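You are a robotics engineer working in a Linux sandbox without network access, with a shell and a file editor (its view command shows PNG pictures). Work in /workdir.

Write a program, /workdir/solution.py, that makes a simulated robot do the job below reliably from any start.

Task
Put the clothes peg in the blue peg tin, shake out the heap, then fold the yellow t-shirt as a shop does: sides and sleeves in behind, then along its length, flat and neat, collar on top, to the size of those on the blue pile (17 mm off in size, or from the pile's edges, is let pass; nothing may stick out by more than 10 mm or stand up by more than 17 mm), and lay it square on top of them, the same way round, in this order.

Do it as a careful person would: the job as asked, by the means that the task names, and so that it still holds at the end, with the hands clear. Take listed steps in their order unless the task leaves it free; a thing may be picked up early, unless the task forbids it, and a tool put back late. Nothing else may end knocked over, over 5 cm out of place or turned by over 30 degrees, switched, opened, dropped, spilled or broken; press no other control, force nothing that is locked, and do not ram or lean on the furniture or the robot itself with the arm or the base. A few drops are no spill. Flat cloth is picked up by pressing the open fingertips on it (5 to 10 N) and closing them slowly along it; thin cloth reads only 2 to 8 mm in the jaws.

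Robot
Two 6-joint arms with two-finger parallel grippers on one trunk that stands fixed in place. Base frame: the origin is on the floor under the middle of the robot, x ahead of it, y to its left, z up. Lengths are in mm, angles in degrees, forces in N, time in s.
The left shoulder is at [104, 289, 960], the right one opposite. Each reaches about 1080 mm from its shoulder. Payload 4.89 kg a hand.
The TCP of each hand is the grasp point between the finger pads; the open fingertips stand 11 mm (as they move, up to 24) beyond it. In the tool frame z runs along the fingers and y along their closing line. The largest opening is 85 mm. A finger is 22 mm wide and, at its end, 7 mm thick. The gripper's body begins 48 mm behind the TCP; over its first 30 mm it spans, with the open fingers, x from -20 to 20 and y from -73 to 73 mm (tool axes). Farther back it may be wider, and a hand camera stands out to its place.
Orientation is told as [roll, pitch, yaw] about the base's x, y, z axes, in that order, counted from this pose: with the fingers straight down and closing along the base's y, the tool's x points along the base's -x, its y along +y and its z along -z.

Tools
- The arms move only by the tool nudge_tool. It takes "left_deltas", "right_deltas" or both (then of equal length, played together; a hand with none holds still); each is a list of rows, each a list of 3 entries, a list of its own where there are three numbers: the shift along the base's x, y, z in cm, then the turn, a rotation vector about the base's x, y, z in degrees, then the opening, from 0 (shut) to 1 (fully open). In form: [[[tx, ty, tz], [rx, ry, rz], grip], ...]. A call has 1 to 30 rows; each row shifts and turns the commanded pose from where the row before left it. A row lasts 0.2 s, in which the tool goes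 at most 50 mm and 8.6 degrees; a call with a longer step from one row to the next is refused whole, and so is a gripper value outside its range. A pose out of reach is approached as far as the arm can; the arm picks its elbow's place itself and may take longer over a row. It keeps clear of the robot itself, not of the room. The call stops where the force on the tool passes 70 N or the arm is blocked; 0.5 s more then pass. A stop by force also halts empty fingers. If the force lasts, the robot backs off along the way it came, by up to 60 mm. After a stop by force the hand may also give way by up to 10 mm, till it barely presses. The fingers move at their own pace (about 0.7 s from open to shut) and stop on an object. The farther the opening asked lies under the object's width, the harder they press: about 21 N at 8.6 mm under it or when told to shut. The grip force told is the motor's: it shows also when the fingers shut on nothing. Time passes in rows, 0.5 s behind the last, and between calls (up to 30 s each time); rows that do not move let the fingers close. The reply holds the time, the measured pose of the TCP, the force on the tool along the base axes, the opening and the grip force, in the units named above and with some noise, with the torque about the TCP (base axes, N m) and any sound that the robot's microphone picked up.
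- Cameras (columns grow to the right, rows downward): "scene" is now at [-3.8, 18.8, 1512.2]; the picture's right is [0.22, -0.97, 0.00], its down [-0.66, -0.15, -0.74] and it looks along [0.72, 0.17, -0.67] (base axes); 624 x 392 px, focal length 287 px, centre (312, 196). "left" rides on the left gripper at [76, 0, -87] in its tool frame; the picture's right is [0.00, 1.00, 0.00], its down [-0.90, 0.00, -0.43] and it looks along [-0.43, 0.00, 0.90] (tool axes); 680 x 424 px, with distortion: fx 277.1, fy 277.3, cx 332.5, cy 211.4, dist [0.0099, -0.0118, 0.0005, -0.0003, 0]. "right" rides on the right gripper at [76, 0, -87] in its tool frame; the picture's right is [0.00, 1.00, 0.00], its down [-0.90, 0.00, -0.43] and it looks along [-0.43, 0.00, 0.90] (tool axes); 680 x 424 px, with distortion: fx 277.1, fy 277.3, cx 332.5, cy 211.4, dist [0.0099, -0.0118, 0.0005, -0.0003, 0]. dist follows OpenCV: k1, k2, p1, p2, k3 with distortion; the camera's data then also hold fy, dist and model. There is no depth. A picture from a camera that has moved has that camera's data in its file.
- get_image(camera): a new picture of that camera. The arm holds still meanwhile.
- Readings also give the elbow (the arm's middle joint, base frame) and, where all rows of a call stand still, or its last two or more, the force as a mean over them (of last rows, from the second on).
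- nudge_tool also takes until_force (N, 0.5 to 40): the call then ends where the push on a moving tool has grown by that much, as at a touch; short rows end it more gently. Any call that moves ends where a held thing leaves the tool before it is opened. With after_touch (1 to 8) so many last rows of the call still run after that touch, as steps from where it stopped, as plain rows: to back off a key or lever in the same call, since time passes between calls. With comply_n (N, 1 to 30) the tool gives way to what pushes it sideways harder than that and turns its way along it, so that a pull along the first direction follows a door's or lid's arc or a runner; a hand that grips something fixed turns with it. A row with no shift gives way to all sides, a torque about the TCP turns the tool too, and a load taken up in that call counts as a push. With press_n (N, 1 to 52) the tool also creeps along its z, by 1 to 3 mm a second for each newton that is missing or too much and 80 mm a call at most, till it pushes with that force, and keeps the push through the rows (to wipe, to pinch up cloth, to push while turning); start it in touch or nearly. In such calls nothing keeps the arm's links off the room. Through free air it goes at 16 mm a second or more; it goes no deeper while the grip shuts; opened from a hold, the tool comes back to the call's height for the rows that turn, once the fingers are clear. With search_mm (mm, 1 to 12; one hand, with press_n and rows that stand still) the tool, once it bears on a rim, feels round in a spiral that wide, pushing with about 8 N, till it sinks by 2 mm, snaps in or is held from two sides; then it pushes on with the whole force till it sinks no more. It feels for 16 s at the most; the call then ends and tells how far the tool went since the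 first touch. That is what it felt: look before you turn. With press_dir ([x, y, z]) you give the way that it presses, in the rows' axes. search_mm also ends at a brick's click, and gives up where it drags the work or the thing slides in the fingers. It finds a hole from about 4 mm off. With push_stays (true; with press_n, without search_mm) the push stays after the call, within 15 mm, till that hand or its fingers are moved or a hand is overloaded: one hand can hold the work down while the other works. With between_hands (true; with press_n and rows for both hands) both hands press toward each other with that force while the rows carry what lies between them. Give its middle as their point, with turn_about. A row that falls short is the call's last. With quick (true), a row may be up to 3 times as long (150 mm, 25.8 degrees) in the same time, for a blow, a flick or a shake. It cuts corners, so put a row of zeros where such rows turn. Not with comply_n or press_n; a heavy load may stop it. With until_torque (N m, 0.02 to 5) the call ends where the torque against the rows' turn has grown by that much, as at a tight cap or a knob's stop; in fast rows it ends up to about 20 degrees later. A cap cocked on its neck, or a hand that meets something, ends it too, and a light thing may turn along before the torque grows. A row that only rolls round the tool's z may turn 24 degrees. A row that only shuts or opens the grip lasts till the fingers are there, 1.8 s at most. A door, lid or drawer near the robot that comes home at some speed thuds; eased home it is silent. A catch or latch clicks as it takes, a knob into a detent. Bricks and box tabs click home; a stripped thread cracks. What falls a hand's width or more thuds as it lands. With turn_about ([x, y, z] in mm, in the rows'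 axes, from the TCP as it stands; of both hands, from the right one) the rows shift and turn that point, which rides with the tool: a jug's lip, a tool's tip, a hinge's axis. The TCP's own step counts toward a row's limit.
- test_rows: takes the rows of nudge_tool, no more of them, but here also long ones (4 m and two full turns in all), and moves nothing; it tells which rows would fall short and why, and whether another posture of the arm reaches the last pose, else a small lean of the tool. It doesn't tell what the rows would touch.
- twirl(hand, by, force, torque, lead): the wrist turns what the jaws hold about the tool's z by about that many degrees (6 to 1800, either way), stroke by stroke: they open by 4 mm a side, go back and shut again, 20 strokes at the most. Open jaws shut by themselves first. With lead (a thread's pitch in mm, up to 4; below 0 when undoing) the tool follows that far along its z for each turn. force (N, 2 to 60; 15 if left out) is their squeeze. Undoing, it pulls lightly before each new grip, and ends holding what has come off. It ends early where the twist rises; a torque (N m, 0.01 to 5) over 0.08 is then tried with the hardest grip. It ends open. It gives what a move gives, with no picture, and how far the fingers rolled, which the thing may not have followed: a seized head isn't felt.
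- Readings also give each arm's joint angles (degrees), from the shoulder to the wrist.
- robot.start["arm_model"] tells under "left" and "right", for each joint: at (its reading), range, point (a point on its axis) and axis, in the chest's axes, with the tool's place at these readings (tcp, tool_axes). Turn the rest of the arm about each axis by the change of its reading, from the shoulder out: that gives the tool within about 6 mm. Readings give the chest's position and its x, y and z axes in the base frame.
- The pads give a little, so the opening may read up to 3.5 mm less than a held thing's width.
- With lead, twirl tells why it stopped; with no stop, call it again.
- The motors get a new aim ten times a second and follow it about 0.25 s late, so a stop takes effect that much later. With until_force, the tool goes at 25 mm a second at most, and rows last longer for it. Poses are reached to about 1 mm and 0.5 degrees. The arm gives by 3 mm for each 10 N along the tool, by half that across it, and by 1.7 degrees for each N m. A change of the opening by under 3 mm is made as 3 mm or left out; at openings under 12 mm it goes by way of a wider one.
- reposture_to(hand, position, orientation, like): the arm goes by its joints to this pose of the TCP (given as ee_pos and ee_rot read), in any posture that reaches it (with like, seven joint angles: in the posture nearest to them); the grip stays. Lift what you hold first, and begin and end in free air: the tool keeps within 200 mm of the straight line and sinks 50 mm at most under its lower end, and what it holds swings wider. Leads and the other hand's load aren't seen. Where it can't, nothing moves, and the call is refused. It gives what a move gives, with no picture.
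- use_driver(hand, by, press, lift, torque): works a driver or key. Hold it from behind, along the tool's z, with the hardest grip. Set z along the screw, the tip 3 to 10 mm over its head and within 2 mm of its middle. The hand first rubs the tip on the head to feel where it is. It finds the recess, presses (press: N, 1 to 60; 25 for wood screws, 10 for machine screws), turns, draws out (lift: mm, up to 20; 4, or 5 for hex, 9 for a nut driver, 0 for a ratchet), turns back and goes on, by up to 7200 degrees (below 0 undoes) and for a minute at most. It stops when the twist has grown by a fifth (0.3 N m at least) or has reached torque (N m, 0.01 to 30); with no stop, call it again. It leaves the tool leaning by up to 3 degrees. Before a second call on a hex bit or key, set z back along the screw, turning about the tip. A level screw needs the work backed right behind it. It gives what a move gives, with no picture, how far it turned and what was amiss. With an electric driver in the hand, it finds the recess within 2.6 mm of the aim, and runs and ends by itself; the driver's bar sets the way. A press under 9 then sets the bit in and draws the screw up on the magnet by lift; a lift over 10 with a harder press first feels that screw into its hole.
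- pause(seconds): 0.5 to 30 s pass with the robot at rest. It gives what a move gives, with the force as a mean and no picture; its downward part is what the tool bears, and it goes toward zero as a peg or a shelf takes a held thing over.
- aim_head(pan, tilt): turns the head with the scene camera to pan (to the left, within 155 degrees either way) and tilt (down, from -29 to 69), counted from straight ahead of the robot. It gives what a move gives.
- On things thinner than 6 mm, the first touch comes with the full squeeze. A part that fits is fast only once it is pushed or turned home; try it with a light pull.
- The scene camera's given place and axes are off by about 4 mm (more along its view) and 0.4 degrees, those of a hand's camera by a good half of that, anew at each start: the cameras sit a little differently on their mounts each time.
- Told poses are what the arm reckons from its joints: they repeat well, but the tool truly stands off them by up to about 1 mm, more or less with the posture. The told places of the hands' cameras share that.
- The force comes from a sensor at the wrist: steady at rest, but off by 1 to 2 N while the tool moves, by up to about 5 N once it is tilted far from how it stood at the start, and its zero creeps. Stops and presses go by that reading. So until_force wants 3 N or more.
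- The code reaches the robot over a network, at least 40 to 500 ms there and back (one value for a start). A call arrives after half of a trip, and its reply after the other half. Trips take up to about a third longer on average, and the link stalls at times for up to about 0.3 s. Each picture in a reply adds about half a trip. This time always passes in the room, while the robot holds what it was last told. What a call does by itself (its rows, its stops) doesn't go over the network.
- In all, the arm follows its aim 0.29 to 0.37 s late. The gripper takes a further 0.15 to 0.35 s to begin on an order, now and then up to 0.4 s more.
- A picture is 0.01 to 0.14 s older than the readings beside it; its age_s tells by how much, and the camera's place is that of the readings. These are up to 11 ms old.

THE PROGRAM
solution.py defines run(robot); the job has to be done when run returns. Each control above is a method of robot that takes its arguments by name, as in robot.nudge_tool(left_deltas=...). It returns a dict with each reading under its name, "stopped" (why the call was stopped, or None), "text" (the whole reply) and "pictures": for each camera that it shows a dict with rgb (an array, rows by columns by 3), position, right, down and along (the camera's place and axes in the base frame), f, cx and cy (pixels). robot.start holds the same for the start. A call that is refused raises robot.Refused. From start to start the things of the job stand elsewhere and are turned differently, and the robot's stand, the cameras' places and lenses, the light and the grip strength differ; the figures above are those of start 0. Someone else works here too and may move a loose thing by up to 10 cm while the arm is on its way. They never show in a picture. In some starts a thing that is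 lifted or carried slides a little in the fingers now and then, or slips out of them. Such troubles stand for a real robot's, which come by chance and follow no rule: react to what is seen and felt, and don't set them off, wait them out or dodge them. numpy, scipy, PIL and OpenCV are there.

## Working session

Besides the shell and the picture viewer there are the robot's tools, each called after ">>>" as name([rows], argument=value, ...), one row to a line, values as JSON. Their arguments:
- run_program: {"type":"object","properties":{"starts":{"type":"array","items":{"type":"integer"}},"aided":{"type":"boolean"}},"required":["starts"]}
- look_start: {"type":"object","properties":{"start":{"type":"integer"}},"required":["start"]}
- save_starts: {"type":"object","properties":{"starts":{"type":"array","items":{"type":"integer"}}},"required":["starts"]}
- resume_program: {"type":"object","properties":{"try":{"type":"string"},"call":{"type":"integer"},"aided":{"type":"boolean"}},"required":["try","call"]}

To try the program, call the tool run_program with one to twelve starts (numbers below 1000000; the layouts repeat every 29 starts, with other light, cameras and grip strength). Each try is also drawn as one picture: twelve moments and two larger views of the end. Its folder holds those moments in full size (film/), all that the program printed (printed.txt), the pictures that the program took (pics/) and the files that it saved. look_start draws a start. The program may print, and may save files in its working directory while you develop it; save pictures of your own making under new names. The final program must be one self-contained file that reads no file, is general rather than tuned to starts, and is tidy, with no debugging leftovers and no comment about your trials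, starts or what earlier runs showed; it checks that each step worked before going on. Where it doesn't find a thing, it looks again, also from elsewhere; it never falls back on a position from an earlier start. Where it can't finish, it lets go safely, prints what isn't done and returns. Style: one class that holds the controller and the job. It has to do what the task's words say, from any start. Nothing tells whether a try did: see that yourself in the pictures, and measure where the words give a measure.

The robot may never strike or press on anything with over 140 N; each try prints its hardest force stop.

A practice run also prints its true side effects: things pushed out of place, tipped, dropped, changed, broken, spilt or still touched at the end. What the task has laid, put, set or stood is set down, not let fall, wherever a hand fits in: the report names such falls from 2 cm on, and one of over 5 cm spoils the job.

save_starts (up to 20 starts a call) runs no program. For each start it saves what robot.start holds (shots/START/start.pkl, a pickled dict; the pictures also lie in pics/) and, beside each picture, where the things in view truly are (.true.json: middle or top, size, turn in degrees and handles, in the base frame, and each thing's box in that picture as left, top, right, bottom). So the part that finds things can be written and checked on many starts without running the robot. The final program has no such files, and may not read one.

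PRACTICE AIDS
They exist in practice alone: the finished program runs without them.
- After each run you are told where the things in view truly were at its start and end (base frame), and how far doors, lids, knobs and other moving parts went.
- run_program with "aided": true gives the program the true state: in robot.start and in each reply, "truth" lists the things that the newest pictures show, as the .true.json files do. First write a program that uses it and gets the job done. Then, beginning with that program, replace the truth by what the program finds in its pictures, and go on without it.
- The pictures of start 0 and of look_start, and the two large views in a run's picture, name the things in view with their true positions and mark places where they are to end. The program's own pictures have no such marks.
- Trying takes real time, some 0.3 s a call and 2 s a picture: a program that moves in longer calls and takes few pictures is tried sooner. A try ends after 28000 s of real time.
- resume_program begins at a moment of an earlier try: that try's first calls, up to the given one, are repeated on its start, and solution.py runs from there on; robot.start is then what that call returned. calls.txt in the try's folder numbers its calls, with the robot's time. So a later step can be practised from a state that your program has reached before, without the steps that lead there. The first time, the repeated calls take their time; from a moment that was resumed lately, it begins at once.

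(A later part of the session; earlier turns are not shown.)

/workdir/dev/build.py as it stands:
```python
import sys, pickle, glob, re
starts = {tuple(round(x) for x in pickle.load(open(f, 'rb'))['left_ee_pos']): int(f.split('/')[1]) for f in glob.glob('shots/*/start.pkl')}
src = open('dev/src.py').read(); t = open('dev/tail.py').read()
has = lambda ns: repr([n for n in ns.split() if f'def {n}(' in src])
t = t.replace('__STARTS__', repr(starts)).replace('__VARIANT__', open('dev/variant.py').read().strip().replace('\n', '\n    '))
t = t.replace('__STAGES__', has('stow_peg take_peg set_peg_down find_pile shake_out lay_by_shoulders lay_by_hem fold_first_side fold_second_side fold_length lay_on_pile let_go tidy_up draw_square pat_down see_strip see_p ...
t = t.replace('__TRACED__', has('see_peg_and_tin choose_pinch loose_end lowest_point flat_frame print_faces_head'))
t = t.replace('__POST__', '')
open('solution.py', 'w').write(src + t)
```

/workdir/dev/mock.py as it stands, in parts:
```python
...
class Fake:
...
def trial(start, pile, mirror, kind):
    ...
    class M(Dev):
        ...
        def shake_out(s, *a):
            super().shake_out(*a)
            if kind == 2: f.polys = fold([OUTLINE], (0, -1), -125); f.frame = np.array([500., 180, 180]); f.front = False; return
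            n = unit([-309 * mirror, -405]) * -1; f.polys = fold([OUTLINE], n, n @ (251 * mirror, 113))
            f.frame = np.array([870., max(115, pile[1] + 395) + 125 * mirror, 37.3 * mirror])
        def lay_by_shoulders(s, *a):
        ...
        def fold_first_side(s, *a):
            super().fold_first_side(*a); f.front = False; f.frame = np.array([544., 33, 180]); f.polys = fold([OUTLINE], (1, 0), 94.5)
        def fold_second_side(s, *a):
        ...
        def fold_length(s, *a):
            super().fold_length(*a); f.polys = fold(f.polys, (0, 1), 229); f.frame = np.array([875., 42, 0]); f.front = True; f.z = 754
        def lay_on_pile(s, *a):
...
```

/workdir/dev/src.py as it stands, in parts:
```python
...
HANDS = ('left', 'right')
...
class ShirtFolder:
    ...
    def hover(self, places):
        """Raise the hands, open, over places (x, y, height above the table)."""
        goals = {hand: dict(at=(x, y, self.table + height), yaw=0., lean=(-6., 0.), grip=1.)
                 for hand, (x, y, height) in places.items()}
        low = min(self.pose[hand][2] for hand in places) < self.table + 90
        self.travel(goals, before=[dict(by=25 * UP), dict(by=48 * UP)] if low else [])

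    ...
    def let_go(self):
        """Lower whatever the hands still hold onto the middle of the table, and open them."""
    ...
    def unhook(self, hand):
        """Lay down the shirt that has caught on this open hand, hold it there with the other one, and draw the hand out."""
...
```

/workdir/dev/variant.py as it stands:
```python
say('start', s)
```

```bash
cd /workdir && cat dev/dry.py dev/xdry.py; sed -i "s/'stow_peg take_peg/'unhook stow_peg take_peg/" dev/build.py; python - <<'EOF'
s=open('/workdir/dev/mock.py').read()
s=s.replace("""            super().shake_out(*a)
""","""            super().shake_out(*a)
            if start < 2:
                s.hover(dict(left=(695, 310, 370), right=(660, 30, 370))); s.unhook(HANDS[start]); s.let_go()
""").replace("f.frame = np.array([544., 33, 180])","f.frame = np.array([524. + 7 * start, 33, 180])").replace("f.frame = np.array([875., 42, 0])","f.frame = np.array([965., 42, 0])")
open('/workdir/dev/mock.py','w').write(s)
EOF
python dev/build.py; python dev/mock.py 2>&1 | tail -12; grep -c GAP /tmp/m/log.txt; grep -A14 "== unhook" /tmp/m/log.txt | cut -c1-170
```

```text
# python dev/dry.py stage1,stage2 : test_rows over the mock's recorded paths (run on any start)
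import pickle, sys, subprocess
segs = pickle.load(open('/tmp/m/segs.pkl', 'rb')); seen = set(); keep = []
for s in segs:
    if s[0] in sys.argv[1].split(',') and repr(s) not in seen and len(s[1]['left']) > 3: seen.add(repr(s)); keep.append(s)
print(len(keep), 'segments')
open('dev/xdry.py', 'w').write('SEGS = ' + repr(keep) + '''
def exp(d):
    R = d.robot._r; bad = 0
    d.travel({'left': dict(at=(700, 300, 950), yaw=0., lean=(0., 0.), grip=.3), 'right': dict(at=(700, -150, 950), yaw=0., lean=(0., 0.), grip=.3)})
    for stage, P, G in SEGS:
        for a in range(0, len(P['left']), 27):
            rows = {}
            for h in HANDS:
                seg = np.array(P[h][a:a + 28])
                sh, tu = d.steps(np.vstack([d.pose[h], (d.pose[h] + seg[0]) / 2, seg]))
                rows[h + '_deltas'] = [[(s / 10).tolist(), t.tolist(), float(G[h])] for s, t in zip(sh, tu)]
            try: t = R.test_rows(**rows)['text']
            except R.Refused as e: t = 'refused ' + str(e)
            if 'every row' not in t:
                bad += 1; m = re.search(r'\\(row (\\d+)', t); i = min(len(P['left']) - 1, a + max(0, int(m[1]) - 2)) if m else 0
                print(stage, t[:170].replace('\\n', ' '), P['left'][i], P['right'][i])
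    print('bad', bad)
''')
subprocess.run([sys.executable, 'dev/xb.py', 'xdry'])
SEGS = [('lay_on_pile', {'left': [[720.0, 190.0, 990.0, 0.0, -6.0, 0.0], [735.5, 178.1, 953.0, 0.1, -4.8, 2.4], [751.1, 166.2, 916.0, 0.2, -3.6, 4.8], [766.6, 154.3, 879.0, 0.3, -2.5, 7.2], [782.2, 142.4, 842.0, 0.4, -1.3, 9.6], [797.7, 130.5, 805.0, 0.5, -0.1, 12.0], [797.7, 130.5, 760.0, 0.5, -0.1, 12.0], [797.7, 130.5, 745.0, 0.5, -0.1, 12.0]], 'right': [[700.0, -50.0, 990.0, 0.0, -6.0, 0.0], [719.8, -48.4, 953.0, 0.1, -4.8, -2.4], [739.7, -46.8, 916.0, 0.2, -3.6, -4.8], [759.5, -45.2, 879.0, 0.3, -2.3, -7.2], [779.3, -43.6, 842.0, 0.4, -1.1, -9.6], [799.2, -42.0, 805.0, 0.5, 0.1, -12.0], [799.2, -42.0, 760.0, 0.5, 0.1, -12.0], [799.2, -42.0, 745.0, 0.5, 0.1, -12.0]]}, {'left': 1.0, 'right': 1.0}), ('lay_on_pile', {'left': [[797.7, 130.5, 745.0, 0.5, -0.1, 12.0], [797.7, 130.5, 745.0, 0.5, -0.1, 12.0], [797.7, 130.5, 745.0, 0.5, -0.1, 12.0], [797.8, 124.2, 745.0, 0.5, -0.1, 12.0], [797.8, 117.9, 745.0, 0.5, -0.1, 12.0], [797.9, 111.6, 745.0, 0.5, -0.1, 12.0], [797.9, 111.6, 745.0, 0.5, -0.1, 12.0], [797.9, 111.6, 745.0, 0.5, -0.1, 12.0]], 'right': [[799.2, -42.0, 745.0, 0.5, 0.1, -12.0], [799.2, -42.0, 745.0, 0.5, 0.1, -12.0], [799.2, -42.0, 745.0, 0.5, 0.1, -12.0], [799.1, -35.7, 745.0, 0.5, 0.1, -12.0], [799.1, -29.4, 745.0, 0.5, 0.1, -12.0], [799.0, -23.1, 745.0, 0.5, 0.1, -12.0], [799.0, -23.1, 745.0, 0.5, 0.1, -12.0], [799.0, -23.1, 745.0, 0.5, 0.1, -12.0]]}, {'left': 0.5, 'right': 0.5}), ('lay_on_pile', {'left': [[797.8, 111.5, 744.9, 0.5, -0.1, 12.0], [793.8, 111.5, 759.9, 0.5, -5.1, 12.0], [789.8, 111.4, 774.9, 0.5, -10.1, 11.9], [775.8, 111.3, 792.3, 0.5, -11.5, 11.9], [761.8, 111.2, 809.7, 0.5, -13.0, 11.9], [747.8, 111.1, 827.0, 0.5, -14.4, 11.9], [733.8, 111.0, 844.4, 0.5, -15.8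, 11.9], [719.7, 110.9, 861.8, 0.5, -17.2, 11.9], [705.7, 110.7, 879.2, 0.5, -18.7, 11.8], [691.7, 110.6, 896.5, 0.5, -20.1, 11.8], [680.3, 110.5, 914.0, 0.5, -21.3, 11.8], [669.0, 110.4, 931.5, 0.5, -22.6, 11.8], [657.6, 110.3, 949.0, 0.5, -23.8, 11.8], [646.2, 110.2, 966.5, 0.5, -25.1, 11.8]], 'right': [[799.0, -23.1, 744.9, 0.5, 0.1, -12.0], [795.0, -23.1, 759.9, 0.5, -4.9, -12.0], [791.0, -23.2, 774.9, 0.5, -9.9, -12.1], [776.9, -23.3, 792.3, 0.5, -11.3, -12.1], [762.9, -23.4, 809.7, 0.5, -12.8, -12.1], [748.9, -23.5, 827.0, 0.5, -14.2, -12.1], [734.9, -23.7, 844.4, 0.5, -15.6, -12.1], [720.9, -23.8, 861.8, 0.5, -17.0, -12.1], [706.8, -23.9, 879.2, 0.5, -18.5, -12.2], [692.8, -24.0, 896.5, 0.5, -19.9, -12.2], [681.5, -24.1, 914.0, 0.5, -21.1, -12.2], [670.1, -24.2, 931.5, 0.5, -22.4, -12.2], [658.7, -24.3, 949.0, 0.5, -23.6, -12.2], [647.3, -24.4, 966.5, 0.5, -24.9, -12.2]]}, {'left': 0.0, 'right': 0.0}), ('lay_on_pile', {'left': [[646.2, 110.2, 966.5, 0.5, -25.1, 11.8], [651.6, 90.0, 966.1, -0.9, -25.1, 13.2], [656.9, 69.8, 965.6, -2.4, -25.2, 14.6], [662.3, 49.6, 965.1, -3.8, -25.2, 16.0], [667.6, 29.4, 964.6, -5.2, -25.3, 17.5], [673.0, 9.2, 964.1, -6.6, -25.3, 18.9], [678.4, -11.0, 963.6, -8.0, -25.4, 20.3], [683.7, -31.2, 963.1, -9.5, -25.4, 21.7], [689.1, -51.4, 962.6, -10.9, -25.5, 23.1], [694.4, -71.9, 962.1, -12.3, -25.2, 23.1], [699.7, -92.4, 961.6, -13.7, -24.9, 23.0], [704.9, -112.9, 961.1, -15.1, -24.6, 22.9], [710.2, -133.5, 960.6, -16.6, -24.4, 22.8], [715.5, -154.0, 960.1, -18.0, -24.1, 22.7], [720.8, -174.5, 959.6, -19.4, -23.8, 22.6], [726.1, -195.0, 959.1, -20.8, -23.5, 22.6], [731.4, -215.6, 958.6, -22.2, -23.2, 22.5], [731.4, -215.6, 947.1, -22.2, -23.2, 22.5], [731.4, -215.6, 935.6, -22.2, -23.2, 22.5], [746.6, -221.8, 921.6, -22.2, -24.1, 22.8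], [761.7, -228.0, 907.5, -22.2, -25.1, 23.2], [776.8, -234.2, 893.5, -22.2, -26.0, 23.6], [792.0, -240.3, 879.4, -22.2, -26.9, 24.0], [807.1, -246.5, 865.4, -22.2, -27.9, 24.4], [821.9, -252.6, 857.5, -22.2, -28.1, 24.5], [836.7, -258.6, 849.7, -22.2, -28.3, 24.5], [851.4, -264.7, 841.8, -22.2, -28.5, 24.6], [866.2, -270.7, 834.0, -22.2, -32.8, 28.7], [872.7, -273.4, 823.0, -22.2, -33.9, 32.4], [879.2, -276.0, 812.0, -22.2, -38.9, 34.0], [877.3, -275.2, 799.0, -22.2, -35.4, 35.7]], 'right': [[647.3, -24.4, 966.5, 0.5, -24.9, -12.2], [649.4, -44.3, 966.1, -0.9, -25.5, -10.7], [651.4, -64.2, 965.6, -2.4, -26.2, -9.3], [653.5, -84.1, 965.1, -3.8, -26.8, -7.8], [655.5, -104.0, 964.6, -5.2, -27.5, -6.3], [657.5, -123.9, 964.1, -6.6, -28.1, -4.8], [659.6, -143.8, 963.6, -8.0, -28.7, -3.4], [661.6, -163.7, 963.1, -9.5, -29.4, -1.9], [663.6, -183.6, 962.6, -10.9, -30.0, -0.4], [665.7, -203.1, 962.1, -12.3, -30.3, -0.3], [667.8, -222.7, 961.6, -13.7, -30.6, -0.3], [669.9, -242.3, 961.1, -15.1, -30.9, -0.2], [672.0, -261.9, 960.6, -16.6, -31.2, -0.1], [674.1, -281.4, 960.1, -18.0, -31.5, -0.0], [676.2, -301.0, 959.6, -19.4, -31.7, 0.1], [678.3, -320.6, 959.1, -20.8, -32.0, 0.2], [680.4, -340.2, 958.6, -22.2, -32.3, 0.3], [680.4, -340.2, 947.1, -22.2, -32.3, 0.3], [680.4, -340.2, 935.6, -22.2, -32.3, 0.3], [695.6, -346.4, 921.6, -22.2, -33.2, 0.6], [710.7, -352.6, 907.5, -22.2, -34.2, 1.0], [725.9, -358.8, 893.5, -22.2, -35.1, 1.4], [741.0, -364.9, 879.4, -22.2, -36.0, 1.8], [756.2, -371.1, 865.4, -22.2, -36.9, 2.1], [770.9, -377.2, 857.5, -22.2, -37.2, 2.2], [785.7, -383.2, 849.7, -22.2, -37.4, 2.3], [800.5, -389.3, 841.8, -22.2, -37.6, 2.4], [815.2, -395.3, 834.0, -22.2, -37.9, 2.5], [821.7, -398.0, 823.0, -22.2, -36.9, 2.1], [828.2, -400.6, 812.0, -22.2, -36.0, 1.8], [826.3, -399.8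, 799.0, -22.2, -30.5, -0.5]]}, {'left': 0.0, 'right': 0.0}), ('lay_on_pile', {'left': [[877.3, -275.2, 799.0, -22.2, -35.4, 35.7], [877.3, -275.2, 799.0, -22.2, -35.4, 35.7], [879.9, -268.8, 801.0, -22.2, -35.4, 35.7], [882.6, -262.3, 803.0, -22.2, -35.4, 35.7], [885.3, -255.8, 809.0, -22.2, -35.4, 35.7], [887.9, -249.3, 815.0, -22.2, -35.4, 35.7], [887.9, -249.3, 828.3, -22.2, -35.4, 35.7], [887.9, -249.3, 841.7, -22.2, -35.4, 35.7], [887.9, -249.3, 855.0, -22.2, -35.4, 35.7]], 'right': [[826.3, -399.8, 799.0, -22.2, -30.5, -0.5], [826.3, -399.8, 799.0, -22.2, -30.5, -0.5], [826.3, -399.8, 799.0, -22.2, -30.5, -0.5], [826.3, -399.8, 799.0, -22.2, -30.5, -0.5], [826.3, -399.8, 799.0, -22.2, -30.5, -0.5], [826.3, -399.8, 799.0, -22.2, -30.5, -0.5], [826.3, -399.8, 799.0, -22.2, -30.5, -0.5], [826.3, -399.8, 799.0, -22.2, -30.5, -0.5], [826.3, -399.8, 799.0, -22.2, -30.5, -0.5]]}, {'left': 0.3, 'right': 0.0}), ('lay_on_pile', {'left': [[887.9, -249.3, 855.0, -22.2, -35.4, 35.7], [887.9, -249.3, 855.0, -22.2, -35.4, 35.7], [887.9, -249.3, 855.0, -22.2, -35.4, 35.7], [887.9, -249.3, 855.0, -22.2, -35.4, 35.7], [887.9, -249.3, 855.0, -22.2, -35.4, 35.7], [887.9, -249.3, 855.0, -22.2, -35.4, 35.7], [887.9, -249.3, 855.0, -22.2, -35.4, 35.7], [887.9, -249.3, 855.0, -22.2, -35.4, 35.7], [887.9, -249.3, 855.0, -22.2, -35.4, 35.7]], 'right': [[826.3, -399.8, 799.0, -22.2, -30.5, -0.5], [828.0, -407.2, 799.0, -22.2, -30.5, -0.5], [829.6, -414.5, 799.0, -22.2, -30.5, -0.5], [831.3, -421.8, 799.0, -22.2, -30.5, -0.5], [832.9, -429.1, 799.0, -22.2, -30.5, -0.5], [834.6, -436.4, 799.0, -22.2, -30.5, -0.5], [836.3, -443.7, 799.0, -22.2, -30.5, -0.5], [837.9, -451.1, 799.0, -22.2, -30.5, -0.5], [839.6, -458.4, 799.0, -22.2, -30.5, 1.5]]}, {'left': 0.3, 'right': 0.0}), ('lay_on_pile', {'left':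 [[887.9, -249.3, 855.0, -22.2, -35.4, 35.7], [887.9, -249.3, 855.0, -22.2, -35.4, 35.7], [887.9, -249.3, 855.0, -22.2, -35.4, 35.7], [887.9, -249.3, 855.0, -22.2, -35.4, 35.7], [887.9, -249.3, 855.0, -22.2, -35.4, 35.7], [887.9, -249.3, 855.0, -22.2, -35.4, 35.7], [887.9, -249.3, 855.0, -22.2, -35.4, 35.7], [887.9, -249.3, 855.0, -22.2, -35.4, 35.7], [887.9, -249.3, 855.0, -22.2, -35.4, 35.7]], 'right': [[839.6, -458.4, 799.0, -22.2, -30.5, 1.5], [839.6, -458.4, 799.0, -22.2, -30.5, 1.5], [836.9, -464.8, 801.0, -22.2, -30.5, 1.5], [834.3, -471.3, 803.0, -22.2, -30.5, 3.5], [831.6, -477.8, 809.0, -22.2, -30.5, 5.5], [829.0, -484.3, 815.0, -22.2, -30.5, 5.5], [829.0, -484.3, 828.3, -22.2, -30.5, 5.5], [829.0, -484.3, 841.7, -22.2, -30.5, 5.5], [829.0, -484.3, 855.0, -22.2, -30.5, 5.5]]}, {'left': 0.3, 'right': 0.3}), ('tidy_up', {'left': [[887.9, -249.3, 855.0, -22.2, -35.4, 35.7], [874.1, -209.4, 873.2, -20.7, -33.3, 33.2], [860.3, -169.4, 891.4, -19.1, -31.2, 30.6], [846.6, -129.5, 909.6, -17.5, -29.1, 28.1], [832.8, -89.5, 927.9, -15.9, -27.0, 25.5], [819.0, -49.6, 946.1, -14.3, -24.9, 23.0], [805.2, -9.6, 964.3, -12.7, -22.8, 20.4], [791.5, 30.3, 982.5, -11.1, -20.7, 17.9], [777.7, 70.3, 1000.7, -9.5, -18.6, 15.3], [763.9, 110.2, 1018.9, -7.9, -16.5, 12.8], [750.1, 150.2, 1037.1, -6.4, -14.4, 10.2], [736.3, 190.1, 1055.4, -4.8, -12.3, 7.7], [722.6, 230.1, 1073.6, -3.2, -10.2, 5.1], [708.8, 270.0, 1091.8, -1.6, -8.1, 2.6], [695.0, 310.0, 1110.0, 0.0, -6.0, 0.0]], 'right': [[829.0, -484.3, 855.0, -22.2, -30.5, 5.5], [829.0, -484.3, 855.0, -22.2, -30.5, 5.5], [829.0, -484.3, 855.0, -22.2, -30.5, 5.5], [829.0, -484.3, 855.0, -22.2, -30.5, 5.5], [829.0, -484.3, 855.0, -22.2, -30.5, 5.5], [829.0, -484.3, 855.0, -22.2, -30.5, 5.5], [829.0, -484.3, 855.0, -22.2, -30.5, 5.5],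 [829.0, -484.3, 855.0, -22.2, -30.5, 5.5], [829.0, -484.3, 855.0, -22.2, -30.5, 5.5], [829.0, -484.3, 855.0, -22.2, -30.5, 5.5], [829.0, -484.3, 855.0, -22.2, -30.5, 5.5], [829.0, -484.3, 855.0, -22.2, -30.5, 5.5], [829.0, -484.3, 855.0, -22.2, -30.5, 5.5], [829.0, -484.3, 855.0, -22.2, -30.5, 5.5], [829.0, -484.3, 855.0, -22.2, -30.5, 5.5]]}, {'left': 1.0, 'right': 0.3}), ('tidy_up', {'left': [[695.0, 310.0, 1110.0, 0.0, -6.0, 0.0], [695.0, 310.0, 1110.0, 0.0, -6.0, 0.0], [695.0, 310.0, 1110.0, 0.0, -6.0, 0.0], [695.0, 310.0, 1110.0, 0.0, -6.0, 0.0], [695.0, 310.0, 1110.0, 0.0, -6.0, 0.0], [695.0, 310.0, 1110.0, 0.0, -6.0, 0.0]], 'right': [[829.0, -484.3, 855.0, -22.2, -30.5, 5.5], [814.8, -464.0, 894.0, -17.8, -25.6, 4.4], [800.7, -443.8, 933.0, -13.3, -20.7, 3.3], [786.6, -423.6, 972.0, -8.9, -15.8, 2.2], [772.4, -403.3, 1011.0, -4.4, -10.9, 1.1], [758.3, -383.1, 1050.0, 0.0, -6.0, 0.0]]}, {'left': 1.0, 'right': 1.0}), ('draw_square', {'left': [[695.0, 310.0, 1110.0, 0.0, -6.0, 0.0], [695.0, 310.0, 1110.0, 0.0, -6.0, 0.0], [695.0, 310.0, 1110.0, 0.0, -6.0, 0.0], [695.0, 310.0, 1110.0, 0.0, -6.0, 0.0], [695.0, 310.0, 1110.0, 0.0, -6.0, 0.0], [695.0, 310.0, 1110.0, 0.0, -6.0, 0.0], [695.0, 310.0, 1110.0, 0.0, -6.0, 0.0], [695.0, 310.0, 1110.0, 0.0, -6.0, 0.0], [695.0, 310.0, 1110.0, 0.0, -6.0, 0.0], [695.0, 310.0, 1110.0, 0.0, -6.0, 0.0]], 'right': [[758.3, -383.1, 1050.0, 0.0, -6.0, 0.0], [774.3, -397.0, 1015.2, -3.6, -6.2, 0.5], [790.3, -411.0, 980.4, -7.2, -6.5, 1.0], [806.2, -425.0, 945.6, -10.9, -6.7, 1.5], [822.2, -439.0, 910.8, -14.5, -7.0, 2.0], [838.2, -452.9, 876.0, -18.1, -7.2, 2.5], [854.2, -466.9, 841.3, -21.7, -7.4, 3.0], [854.2, -466.9, 801.3, -21.7, -7.4, 3.0], [854.2, -466.9, 791.3, -21.7, -7.4, 3.0], [854.2, -466.9, 786.7, -21.7, -7.4, 3.0]]}, {'left':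 1.0, 'right': 1.0}), ('draw_square', {'left': [[695.0, 310.0, 1110.0, 0.0, -6.0, 0.0], [695.0, 310.0, 1110.0, 0.0, -6.0, 0.0], [695.0, 310.0, 1110.0, 0.0, -6.0, 0.0], [695.0, 310.0, 1110.0, 0.0, -6.0, 0.0]], 'right': [[854.2, -466.9, 786.7, -21.7, -7.4, 3.0], [854.2, -466.9, 786.7, -21.7, -7.4, 3.0], [854.2, -466.9, 786.7, -21.7, -7.4, 3.0], [854.2, -466.9, 786.7, -21.7, -7.4, 3.0]]}, {'left': 1.0, 'right': 0.45}), ('draw_square', {'left': [[695.0, 310.0, 1110.0, 0.0, -6.0, 0.0], [695.0, 310.0, 1110.0, 0.0, -6.0, 0.0], [695.0, 310.0, 1110.0, 0.0, -6.0, 0.0], [695.0, 310.0, 1110.0, 0.0, -6.0, 0.0]], 'right': [[854.2, -466.9, 786.7, -21.7, -7.4, 3.0], [854.2, -466.9, 794.7, -21.7, -7.4, 3.0], [855.0, -472.5, 794.7, -22.0, -7.4, 5.0], [855.8, -478.1, 794.7, -22.2, -7.4, 5.0]]}, {'left': 1.0, 'right': 0.0}), ('draw_square', {'left': [[695.0, 310.0, 1110.0, 0.0, -6.0, 0.0], [695.0, 310.0, 1110.0, 0.0, -6.0, 0.0], [695.0, 310.0, 1110.0, 0.0, -6.0, 0.0], [695.0, 310.0, 1110.0, 0.0, -6.0, 0.0]], 'right': [[855.8, -478.1, 794.7, -22.2, -7.4, 5.0], [855.8, -478.1, 794.7, -22.2, -7.4, 5.0], [855.8, -478.1, 809.7, -22.2, -7.4, 5.0], [855.8, -478.1, 849.7, -22.2, -7.4, 5.0]]}, {'left': 1.0, 'right': 0.4}), ('draw_square', {'left': [[695.0, 310.0, 1110.0, 0.0, -6.0, 0.0], [695.0, 310.0, 1110.0, 0.0, -6.0, 0.0], [695.0, 310.0, 1110.0, 0.0, -6.0, 0.0], [695.0, 310.0, 1110.0, 0.0, -6.0, 0.0], [695.0, 310.0, 1110.0, 0.0, -6.0, 0.0], [695.0, 310.0, 1110.0, 0.0, -6.0, 0.0], [695.0, 310.0, 1110.0, 0.0, -6.0, 0.0]], 'right': [[855.8, -478.1, 849.7, -22.2, -7.4, 5.0], [839.6, -462.3, 883.1, -18.5, -7.2, 4.1], [823.3, -446.4, 916.5, -14.8, -7.0, 3.3], [807.1, -430.6, 949.9, -11.1, -6.7, 2.5], [790.8, -414.8, 983.2, -7.4, -6.5, 1.7], [774.6, -398.9, 1016.6, -3.7, -6.2, 0.8], [758.3, -383.1, 1050.0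, 0.0, -6.0, 0.0]]}, {'left': 1.0, 'right': 1.0}), ('draw_square', {'left': [[695.0, 310.0, 1110.0, 0.0, -6.0, 0.0], [695.0, 310.0, 1110.0, 0.0, -6.0, 0.0], [695.0, 310.0, 1110.0, 0.0, -6.0, 0.0], [695.0, 310.0, 1110.0, 0.0, -6.0, 0.0]], 'right': [[798.3, -438.1, 1012.0, 0.0, -6.0, 0.0], [798.3, -401.4, 1012.0, 0.0, -6.0, 0.0], [798.3, -364.7, 1012.0, 0.0, -6.0, 0.0], [798.3, -328.1, 1012.0, 0.0, -6.0, 0.0]]}, {'left': 1.0, 'right': 1.0}), ('pat_down', {'left': [[695.0, 310.0, 1110.0, 0.0, -6.0, 0.0], [695.0, 310.0, 1110.0, 0.0, -6.0, 0.0], [695.0, 310.0, 1110.0, 0.0, -6.0, 0.0], [695.0, 310.0, 1110.0, 0.0, -6.0, 0.0], [695.0, 310.0, 1110.0, 0.0, -6.0, 0.0]], 'right': [[798.3, -328.1, 1012.0, 0.0, -6.0, 0.0], [794.2, -315.5, 968.2, -5.6, -4.5, 0.0], [790.1, -302.9, 924.5, -11.1, -3.0, 0.0], [786.0, -290.3, 880.8, -16.7, -1.5, 0.0], [781.8, -277.8, 837.0, -22.2, 0.0, 0.0]]}, {'left': 1.0, 'right': 1.0}), ('pat_down', {'left': [[695.0, 310.0, 1110.0, 0.0, -6.0, 0.0], [695.0, 310.0, 1110.0, 0.0, -6.0, 0.0], [695.0, 31< truncated 77710 characters >, -6.0, 0.0]], 'right': [[898.7, -318.2, 837.0, -14.9, 0.0, 0.0], [898.7, -318.2, 837.0, -14.9, 0.0, 0.0], [898.7, -318.2, 837.0, -14.9, 0.0, 0.0], [898.7, -318.2, 813.0, -14.9, 0.0, 0.0], [898.7, -318.2, 789.0, -14.9, 0.0, 0.0], [898.7, -318.2, 789.0, -14.9, 0.0, 0.0], [898.7, -318.2, 789.0, -14.9, 0.0, 0.0], [898.7, -318.2, 813.0, -14.9, 0.0, 0.0], [898.7, -318.2, 837.0, -14.9, 0.0, 0.0], [879.5, -307.4, 837.0, -14.9, 0.0, 0.0], [860.4, -296.7, 837.0, -14.9, 0.0, 0.0], [841.3, -286.0, 837.0, -14.9, 0.0, 0.0], [822.1, -275.3, 837.0, -14.9, 0.0, 0.0], [822.1, -275.3, 837.0, -14.9, 0.0, 0.0], [822.1, -275.3, 813.0, -14.9, 0.0, 0.0], [822.1, -275.3, 789.0, -14.9, 0.0, 0.0], [822.1, -275.3, 789.0, -14.9, 0.0, 0.0], [822.1, -275.3, 789.0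, -14.9, 0.0, 0.0], [822.1, -275.3, 813.0, -14.9, 0.0, 0.0], [822.1, -275.3, 837.0, -14.9, 0.0, 0.0], [836.1, -283.5, 837.0, -14.9, 0.0, 0.0], [850.1, -291.8, 837.0, -14.9, 0.0, 0.0], [850.1, -291.8, 837.0, -14.9, 0.0, 0.0], [850.1, -291.8, 813.0, -14.9, 0.0, 0.0], [850.1, -291.8, 789.0, -14.9, 0.0, 0.0], [850.1, -291.8, 789.0, -14.9, 0.0, 0.0], [850.1, -291.8, 789.0, -14.9, 0.0, 0.0], [850.1, -291.8, 813.0, -14.9, 0.0, 0.0], [850.1, -291.8, 837.0, -14.9, 0.0, 0.0], [862.8, -274.0, 837.0, -14.9, 0.0, 0.0], [875.4, -256.2, 837.0, -14.9, 0.0, 0.0], [888.1, -238.5, 837.0, -14.9, 0.0, 0.0], [900.8, -220.7, 837.0, -14.9, 0.0, 0.0], [913.5, -203.0, 837.0, -14.9, 0.0, 0.0], [926.2, -185.2, 837.0, -14.9, -2.0, 0.0], [938.9, -167.4, 837.0, -14.9, -4.0, -2.0], [938.9, -167.4, 837.0, -14.9, -4.0, -2.0], [938.9, -167.4, 813.0, -14.9, -4.0, 0.0], [938.9, -167.4, 789.0, -14.9, -4.0, 0.0], [938.9, -167.4, 789.0, -14.9, -4.0, 0.0], [938.9, -167.4, 789.0, -14.9, -4.0, 0.0], [938.9, -167.4, 813.0, -14.9, -4.0, 0.0], [938.9, -167.4, 837.0, -14.9, -4.0, -2.0], [937.6, -167.1, 837.0, -14.9, -4.0, -2.0], [937.6, -167.1, 837.0, -14.9, -4.0, -2.0], [937.6, -167.1, 813.0, -14.9, -4.0, 0.0], [937.6, -167.1, 789.0, -14.9, -4.0, 0.0], [937.6, -167.1, 789.0, -14.9, -4.0, 0.0], [937.6, -167.1, 789.0, -14.9, -4.0, 0.0], [937.6, -167.1, 813.0, -14.9, -4.0, 0.0], [937.6, -167.1, 837.0, -14.9, -4.0, -2.0], [938.9, -167.4, 837.0, -14.9, -4.0, -2.0], [938.9, -167.4, 837.0, -14.9, -4.0, -2.0], [938.9, -167.4, 813.0, -14.9, -4.0, 0.0], [938.9, -167.4, 789.0, -14.9, -4.0, 0.0], [938.9, -167.4, 789.0, -14.9, -4.0, 0.0], [938.9, -167.4, 789.0, -14.9, -4.0, 0.0], [938.9, -167.4, 813.0, -14.9, -4.0, 0.0], [938.9, -167.4, 837.0, -14.9, -4.0, -2.0]]}, {'left': 1.0, 'right': 0.0}), ('pat_down', {'left': [[695.0, 310.0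, 1110.0, 0.0, -6.0, 0.0], [695.0, 310.0, 1110.0, 0.0, -6.0, 0.0], [695.0, 310.0, 1110.0, 0.0, -6.0, 0.0], [695.0, 310.0, 1110.0, 0.0, -6.0, 0.0], [695.0, 310.0, 1110.0, 0.0, -6.0, 0.0], [695.0, 310.0, 1110.0, 0.0, -6.0, 0.0], [695.0, 310.0, 1110.0, 0.0, -6.0, 0.0]], 'right': [[938.9, -167.4, 837.0, -14.9, -4.0, -2.0], [908.5, -176.1, 872.5, -12.4, -4.3, -1.7], [878.2, -184.8, 908.0, -10.0, -4.7, -1.3], [847.8, -193.5, 943.5, -7.5, -5.0, -1.0], [817.5, -202.2, 979.0, -5.0, -5.3, -0.7], [787.1, -210.9, 1014.5, -2.5, -5.7, -0.3], [756.8, -219.6, 1050.0, 0.0, -6.0, 0.0]]}, {'left': 1.0, 'right': 1.0}), ('pat_down', {'left': [[695.0, 310.0, 1110.0, 0.0, -6.0, 0.0], [695.0, 310.0, 1110.0, 0.0, -6.0, 0.0], [695.0, 310.0, 1110.0, 0.0, -6.0, 0.0], [695.0, 310.0, 1110.0, 0.0, -6.0, 0.0]], 'right': [[796.8, -274.6, 1012.0, 0.0, -6.0, 0.0], [796.8, -237.9, 1012.0, 0.0, -6.0, 0.0], [796.8, -201.3, 1012.0, 0.0, -6.0, 0.0], [796.8, -164.6, 1012.0, 0.0, -6.0, 0.0]]}, {'left': 1.0, 'right': 1.0}), ('pat_down', {'left': [[695.0, 310.0, 1110.0, 0.0, -6.0, 0.0], [695.0, 310.0, 1110.0, 0.0, -6.0, 0.0], [695.0, 310.0, 1110.0, 0.0, -6.0, 0.0], [695.0, 310.0, 1110.0, 0.0, -6.0, 0.0], [695.0, 310.0, 1110.0, 0.0, -6.0, 0.0]], 'right': [[796.8, -164.6, 1012.0, 0.0, -6.0, 0.0], [794.6, -156.4, 968.2, -3.7, -4.5, 0.0], [792.4, -148.1, 924.5, -7.5, -3.0, 0.0], [790.2, -139.9, 880.8, -11.2, -1.5, 0.0], [788.0, -131.6, 837.0, -14.9, 0.0, 0.0]]}, {'left': 1.0, 'right': 1.0}), ('pat_down', {'left': [[695.0, 310.0, 1110.0, 0.0, -6.0, 0.0], [695.0, 310.0, 1110.0, 0.0, -6.0, 0.0], [695.0, 310.0, 1110.0, 0.0, -6.0, 0.0], [695.0, 310.0, 1110.0, 0.0, -6.0, 0.0], [695.0, 310.0, 1110.0, 0.0, -6.0, 0.0], [695.0, 310.0, 1110.0, 0.0, -6.0, 0.0], [695.0, 310.0, 1110.0, 0.0, -6.0, 0.0], [695.0, 310.0, 1110.0, 0.0, -6.0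, 0.0], [695.0, 310.0, 1110.0, 0.0, -6.0, 0.0], [695.0, 310.0, 1110.0, 0.0, -6.0, 0.0], [695.0, 310.0, 1110.0, 0.0, -6.0, 0.0], [695.0, 310.0, 1110.0, 0.0, -6.0, 0.0], [695.0, 310.0, 1110.0, 0.0, -6.0, 0.0], [695.0, 310.0, 1110.0, 0.0, -6.0, 0.0], [695.0, 310.0, 1110.0, 0.0, -6.0, 0.0], [695.0, 310.0, 1110.0, 0.0, -6.0, 0.0], [695.0, 310.0, 1110.0, 0.0, -6.0, 0.0], [695.0, 310.0, 1110.0, 0.0, -6.0, 0.0], [695.0, 310.0, 1110.0, 0.0, -6.0, 0.0], [695.0, 310.0, 1110.0, 0.0, -6.0, 0.0], [695.0, 310.0, 1110.0, 0.0, -6.0, 0.0], [695.0, 310.0, 1110.0, 0.0, -6.0, 0.0], [695.0, 310.0, 1110.0, 0.0, -6.0, 0.0], [695.0, 310.0, 1110.0, 0.0, -6.0, 0.0], [695.0, 310.0, 1110.0, 0.0, -6.0, 0.0], [695.0, 310.0, 1110.0, 0.0, -6.0, 0.0], [695.0, 310.0, 1110.0, 0.0, -6.0, 0.0], [695.0, 310.0, 1110.0, 0.0, -6.0, 0.0], [695.0, 310.0, 1110.0, 0.0, -6.0, 0.0], [695.0, 310.0, 1110.0, 0.0, -6.0, 0.0], [695.0, 310.0, 1110.0, 0.0, -6.0, 0.0], [695.0, 310.0, 1110.0, 0.0, -6.0, 0.0], [695.0, 310.0, 1110.0, 0.0, -6.0, 0.0], [695.0, 310.0, 1110.0, 0.0, -6.0, 0.0], [695.0, 310.0, 1110.0, 0.0, -6.0, 0.0], [695.0, 310.0, 1110.0, 0.0, -6.0, 0.0], [695.0, 310.0, 1110.0, 0.0, -6.0, 0.0], [695.0, 310.0, 1110.0, 0.0, -6.0, 0.0], [695.0, 310.0, 1110.0, 0.0, -6.0, 0.0], [695.0, 310.0, 1110.0, 0.0, -6.0, 0.0], [695.0, 310.0, 1110.0, 0.0, -6.0, 0.0], [695.0, 310.0, 1110.0, 0.0, -6.0, 0.0], [695.0, 310.0, 1110.0, 0.0, -6.0, 0.0], [695.0, 310.0, 1110.0, 0.0, -6.0, 0.0], [695.0, 310.0, 1110.0, 0.0, -6.0, 0.0], [695.0, 310.0, 1110.0, 0.0, -6.0, 0.0], [695.0, 310.0, 1110.0, 0.0, -6.0, 0.0], [695.0, 310.0, 1110.0, 0.0, -6.0, 0.0], [695.0, 310.0, 1110.0, 0.0, -6.0, 0.0], [695.0, 310.0, 1110.0, 0.0, -6.0, 0.0], [695.0, 310.0, 1110.0, 0.0, -6.0, 0.0], [695.0, 310.0, 1110.0, 0.0, -6.0, 0.0], [695.0, 310.0, 1110.0, 0.0, -6.0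, 0.0], [695.0, 310.0, 1110.0, 0.0, -6.0, 0.0], [695.0, 310.0, 1110.0, 0.0, -6.0, 0.0], [695.0, 310.0, 1110.0, 0.0, -6.0, 0.0], [695.0, 310.0, 1110.0, 0.0, -6.0, 0.0], [695.0, 310.0, 1110.0, 0.0, -6.0, 0.0], [695.0, 310.0, 1110.0, 0.0, -6.0, 0.0], [695.0, 310.0, 1110.0, 0.0, -6.0, 0.0], [695.0, 310.0, 1110.0, 0.0, -6.0, 0.0], [695.0, 310.0, 1110.0, 0.0, -6.0, 0.0], [695.0, 310.0, 1110.0, 0.0, -6.0, 0.0], [695.0, 310.0, 1110.0, 0.0, -6.0, 0.0], [695.0, 310.0, 1110.0, 0.0, -6.0, 0.0], [695.0, 310.0, 1110.0, 0.0, -6.0, 0.0], [695.0, 310.0, 1110.0, 0.0, -6.0, 0.0], [695.0, 310.0, 1110.0, 0.0, -6.0, 0.0], [695.0, 310.0, 1110.0, 0.0, -6.0, 0.0], [695.0, 310.0, 1110.0, 0.0, -6.0, 0.0]], 'right': [[788.0, -131.6, 837.0, -14.9, 0.0, 0.0], [788.0, -131.6, 837.0, -14.9, 0.0, 0.0], [788.0, -131.6, 837.0, -14.9, 0.0, 0.0], [788.0, -131.6, 813.0, -14.9, 0.0, 0.0], [788.0, -131.6, 789.0, -14.9, 0.0, 0.0], [788.0, -131.6, 789.0, -14.9, 0.0, 0.0], [788.0, -131.6, 789.0, -14.9, 0.0, 0.0], [788.0, -131.6, 813.0, -14.9, 0.0, 0.0], [788.0, -131.6, 837.0, -14.9, 0.0, 0.0], [803.4, -137.0, 837.0, -14.9, 0.0, 0.0], [818.8, -142.4, 837.0, -14.9, 0.0, 0.0], [818.8, -142.4, 837.0, -14.9, 0.0, 0.0], [818.8, -142.4, 813.0, -14.9, 0.0, 0.0], [818.8, -142.4, 789.0, -14.9, 0.0, 0.0], [818.8, -142.4, 789.0, -14.9, 0.0, 0.0], [818.8, -142.4, 789.0, -14.9, 0.0, 0.0], [818.8, -142.4, 813.0, -14.9, 0.0, 0.0], [818.8, -142.4, 837.0, -14.9, 0.0, 0.0], [813.6, -166.8, 837.0, -14.9, 0.0, 0.0], [808.4, -191.1, 837.0, -14.9, 0.0, 0.0], [803.1, -215.5, 837.0, -14.9, 0.0, 0.0], [797.9, -239.8, 837.0, -14.9, 0.0, 0.0], [792.7, -264.2, 837.0, -14.9, 0.0, 0.0], [787.5, -288.5, 837.0, -14.9, 0.0, 0.0], [787.5, -288.5, 837.0, -14.9, 0.0, 0.0], [787.5, -288.5, 813.0, -14.9, 0.0, 0.0], [787.5, -288.5, 789.0, -14.9, 0.0, 0.0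], [787.5, -288.5, 789.0, -14.9, 0.0, 0.0], [787.5, -288.5, 789.0, -14.9, 0.0, 0.0], [787.5, -288.5, 813.0, -14.9, 0.0, 0.0], [787.5, -288.5, 837.0, -14.9, 0.0, 0.0], [806.5, -273.4, 837.0, -14.9, 0.0, 0.0], [825.4, -258.3, 837.0, -14.9, 0.0, 0.0], [844.3, -243.1, 837.0, -14.9, 0.0, 0.0], [863.2, -228.0, 837.0, -14.9, 0.0, 0.0], [882.1, -212.8, 837.0, -14.9, 0.0, 0.0], [901.0, -197.7, 837.0, -14.9, 0.0, 0.0], [919.9, -182.6, 837.0, -14.9, 0.0, 0.0], [938.9, -167.4, 837.0, -14.9, -4.0, -2.0], [938.9, -167.4, 837.0, -14.9, -4.0, -2.0], [938.9, -167.4, 813.0, -14.9, -4.0, 0.0], [938.9, -167.4, 789.0, -14.9, -4.0, 0.0], [938.9, -167.4, 789.0, -14.9, -4.0, 0.0], [938.9, -167.4, 789.0, -14.9, -4.0, 0.0], [938.9, -167.4, 813.0, -14.9, -4.0, 0.0], [938.9, -167.4, 837.0, -14.9, -4.0, -2.0], [918.1, -179.3, 837.0, -14.9, 0.0, 0.0], [897.3, -191.2, 837.0, -14.9, 0.0, 0.0], [876.6, -203.1, 837.0, -14.9, 0.0, 0.0], [855.8, -215.0, 837.0, -14.9, 0.0, 0.0], [835.0, -226.9, 837.0, -14.9, 0.0, 0.0], [835.0, -226.9, 837.0, -14.9, 0.0, 0.0], [835.0, -226.9, 813.0, -14.9, 0.0, 0.0], [835.0, -226.9, 789.0, -14.9, 0.0, 0.0], [835.0, -226.9, 789.0, -14.9, 0.0, 0.0], [835.0, -226.9, 789.0, -14.9, 0.0, 0.0], [835.0, -226.9, 813.0, -14.9, 0.0, 0.0], [835.0, -226.9, 837.0, -14.9, 0.0, 0.0], [813.0, -235.9, 837.0, -14.9, 0.0, 0.0], [790.9, -244.9, 837.0, -14.9, 0.0, 0.0], [768.9, -253.8, 837.0, -14.9, 0.0, 0.0], [746.8, -262.8, 837.0, -14.9, 0.0, 0.0], [724.7, -271.8, 837.0, -14.9, 0.0, 0.0], [724.7, -271.8, 837.0, -14.9, 0.0, 0.0], [724.7, -271.8, 813.0, -14.9, 0.0, 0.0], [724.7, -271.8, 789.0, -14.9, 0.0, 0.0], [724.7, -271.8, 789.0, -14.9, 0.0, 0.0], [724.7, -271.8, 789.0, -14.9, 0.0, 0.0], [724.7, -271.8, 813.0, -14.9, 0.0, 0.0], [724.7, -271.8, 837.0, -14.9, 0.0, 0.0]]}, {'left': 1.0, 'right':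 0.0}), ('pat_down', {'left': [[695.0, 310.0, 1110.0, 0.0, -6.0, 0.0], [695.0, 310.0, 1110.0, 0.0, -6.0, 0.0], [695.0, 310.0, 1110.0, 0.0, -6.0, 0.0], [695.0, 310.0, 1110.0, 0.0, -6.0, 0.0], [695.0, 310.0, 1110.0, 0.0, -6.0, 0.0], [695.0, 310.0, 1110.0, 0.0, -6.0, 0.0]], 'right': [[724.7, -271.8, 837.0, -14.9, 0.0, 0.0], [731.2, -261.4, 879.6, -11.9, -1.2, 0.0], [737.6, -250.9, 922.2, -9.0, -2.4, 0.0], [744.0, -240.5, 964.8, -6.0, -3.6, 0.0], [750.4, -230.0, 1007.4, -3.0, -4.8, 0.0], [756.8, -219.6, 1050.0, 0.0, -6.0, 0.0]]}, {'left': 1.0, 'right': 1.0})]
def exp(d):
    R = d.robot._r; bad = 0
    d.travel({'left': dict(at=(700, 300, 950), yaw=0., lean=(0., 0.), grip=.3), 'right': dict(at=(700, -150, 950), yaw=0., lean=(0., 0.), grip=.3)})
    for stage, P, G in SEGS:
        for a in range(0, len(P['left']), 27):
            rows = {}
            for h in HANDS:
                seg = np.array(P[h][a:a + 28])
                sh, tu = d.steps(np.vstack([d.pose[h], (d.pose[h] + seg[0]) / 2, seg]))
                rows[h + '_deltas'] = [[(s / 10).tolist(), t.tolist(), float(G[h])] for s, t in zip(sh, tu)]
            try: t = R.test_rows(**rows)['text']
            except R.Refused as e: t = 'refused ' + str(e)
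            if 'every row' not in t:
                bad += 1; m = re.search(r'\(row (\d+)', t); i = min(len(P['left']) - 1, a + max(0, int(m[1]) - 2)) if m else 0
                print(stage, t[:170].replace('\n', ' '), P['left'][i], P['right'][i])
    print('bad', bad)
/workdir/dev/mock.py:62: RuntimeWarning: invalid value encountered in cast
  cv2.fillPoly(im, [np.round(np.c_[project(p, P)] * 16).astype(np.int32)], c, shift=4)
Done.
0 sim 302 calls 153 cpu 5.6
Done.
1 sim 356 calls 178 cpu 6.0
Done.
2 sim 302 calls 148 cpu 5.2
Done.
3 sim 293 calls 147 cpu 5.1
0
== unhook ['left'] {} t=71
n=43 t=72.3 real=1 rows=[1] [] stop=None L [692.4, 310.0, 1136.0] F[0.0, 0.0, 0.0] o=85.0 R [657.5, 30.0, 1133.9] F[0.0, 0.0, 0.0] o=85.0 
n=44 t=74.2 real=1 rows=[5] [] stop=None L [692.4, 310.0, 1136.0] F[0.0, 0.0, 0.0] o=85.0 R [617.5, -200.0, 1093.9] F[0.0, 0.0, 0.0] o=85.0 
n=45 t=78.3 real=1 rows=[16] [] stop=None L [694.3, 132.6, 795.3] F[0.0, 0.0, 0.0] o=85.0 R [617.5, -200.0, 1093.9] F[0.0, 0.0, 0.0] o=85.0 
n=47 t=80.0 real=1 rows=[2] [] stop=None L [674.3, 192.6, 855.3] F[0.0, 0.0, 0.0] o=85.0 R [617.5, -200.0, 1093.9] F[0.0, 0.0, 0.0] o=85.0 
    choose_pinch -> {'right': [828.8, 130.0, 743.9, 0.0, -12.0, -0.0]}
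n=48 t=83.5 real=1 rows=[13] [] stop=None L [674.3, 192.6, 855.3] F[0.0, 0.0, 0.0] o=85.0 R [823.8, 129.2, 768.5] F[0.0, 0.0, 0.0] o=34.0 
n=49 t=85.0 real=1 rows=[3] ['press_n', 'press_dir'] stop=None L [674.3, 192.6, 855.3] F[0.0, 0.0, 0.0] o=85.0 R [823.8, 129.2, 768.5] F[0.0, 0.0, 0.0] o=4 
n=51 t=87.5 real=1 rows=[6] [] stop=None L [649.3, 237.6, 965.3] F[0.0, 0.0, 0.0] o=51.0 R [823.8, 129.2, 768.5] F[0.0, 0.0, 0.0] o=4 
n=53 t=90.0 real=1 rows=[6] [] stop=None L [624.3, 282.6, 1075.3] F[0.0, 0.0, 0.0] o=25.5 R [823.8, 129.2, 768.5] F[0.0, 0.0, 0.0] o=4 
n=55 t=92.5 real=1 rows=[6] [] stop=None L [599.3, 327.6, 1185.3] F[0.0, 0.0, 0.0] o=85.0 R [823.8, 129.2, 768.5] F[0.0, 0.0, 0.0] o=4 
== let_go [] {} t=92
n=57 t=94.0 real=1 rows=[1, 1] [] stop=None L [599.3, 327.6, 1185.3] F[0.0, 0.0, 0.0] o=85.0 R [823.8, 129.2, 768.5] F[0.0, 0.0, 0.0] o=42.5 
n=58 t=96.9 real=1 rows=[10, 10] [] stop=None L [692.4, 310.0, 1136.0] F[0.0, 0.0, 0.0] o=85.0 R [657.5, 30.0, 1136.0] F[0.0, 0.0, 0.0] o=85.0 
    find_hem -> [[[932.7, -26.0], [903.4, 200.2]], 8.32]
--
== unhook ['right'] {} t=70
n=43 t=71.9 real=1 rows=[1] [] stop=None L [692.4, 310.0, 1136.0] F[0.0, 0.0, 0.0] o=85.0 R [657.5, 30.0, 1133.9] F[0.0, 0.0, 0.0] o=85.0 
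n=44 t=73.6 real=1 rows=[4] [] stop=None L [617.4, 460.0, 1096.0] F[0.0, 0.0, 0.0] o=85.0 R [657.5, 30.0, 1133.9] F[0.0, 0.0, 0.0] o=85.0 
n=45 t=77.7 real=1 rows=[16] [] stop=None L [617.4, 460.0, 1096.0] F[0.0, 0.0, 0.0] o=85.0 R [695.3, 126.0, 793.2] F[0.0, 0.0, 0.0] o=85.0 
n=47 t=79.4 real=1 rows=[2] [] stop=None L [617.4, 460.0, 1096.0] F[0.0, 0.0, 0.0] o=85.0 R [675.3, 66.0, 853.2] F[0.0, 0.0, 0.0] o=85.0 
    choose_pinch -> {'left': [820.0, 130.0, 742.0, -0.0, 0.0, -0.0]}
n=48 t=82.9 real=1 rows=[13] [] stop=None L [820.0, 130.0, 769.4] F[0.0, 0.0, 0.0] o=34.0 R [675.3, 66.0, 853.2] F[0.0, 0.0, 0.0] o=85.0 
n=49 t=84.4 real=1 rows=[3] ['press_n', 'press_dir'] stop=None L [820.0, 130.0, 769.4] F[0.0, 0.0, 0.0] o=4 R [675.3, 66.0, 853.2] F[0.0, 0.0, 0.0] o=85.0 
n=51 t=86.9 real=1 rows=[6] [] stop=None L [820.0, 130.0, 769.4] F[0.0, 0.0, 0.0] o=4 R [650.3, 21.0, 963.2] F[0.0, 0.0, 0.0] o=51.0 
n=53 t=89.4 real=1 rows=[6] [] stop=None L [820.0, 130.0, 769.4] F[0.0, 0.0, 0.0] o=4 R [625.3, -24.0, 1073.2] F[0.0, 0.0, 0.0] o=25.5 
n=55 t=91.9 real=1 rows=[6] [] stop=None L [820.0, 130.0, 769.4] F[0.0, 0.0, 0.0] o=4 R [600.3, -69.0, 1183.2] F[0.0, 0.0, 0.0] o=85.0 
== let_go [] {} t=91
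n=57 t=93.4 real=1 rows=[1, 1] [] stop=None L [820.0, 130.0, 769.4] F[0.0, 0.0, 0.0] o=42.5 R [600.3, -69.0, 1183.2] F[0.0, 0.0, 0.0] o=85.0 
n=58 t=96.3 real=1 rows=[10, 10] [] stop=None L [692.4, 310.0, 1135.9] F[0.0, 0.0, 0.0] o=85.0 R [657.5, 30.0, 1133.9] F[0.0, 0.0, 0.0] o=85.0 
    find_hem -> [[[903.7, 74.8], [933.3, 301.5]], 8.31]
```

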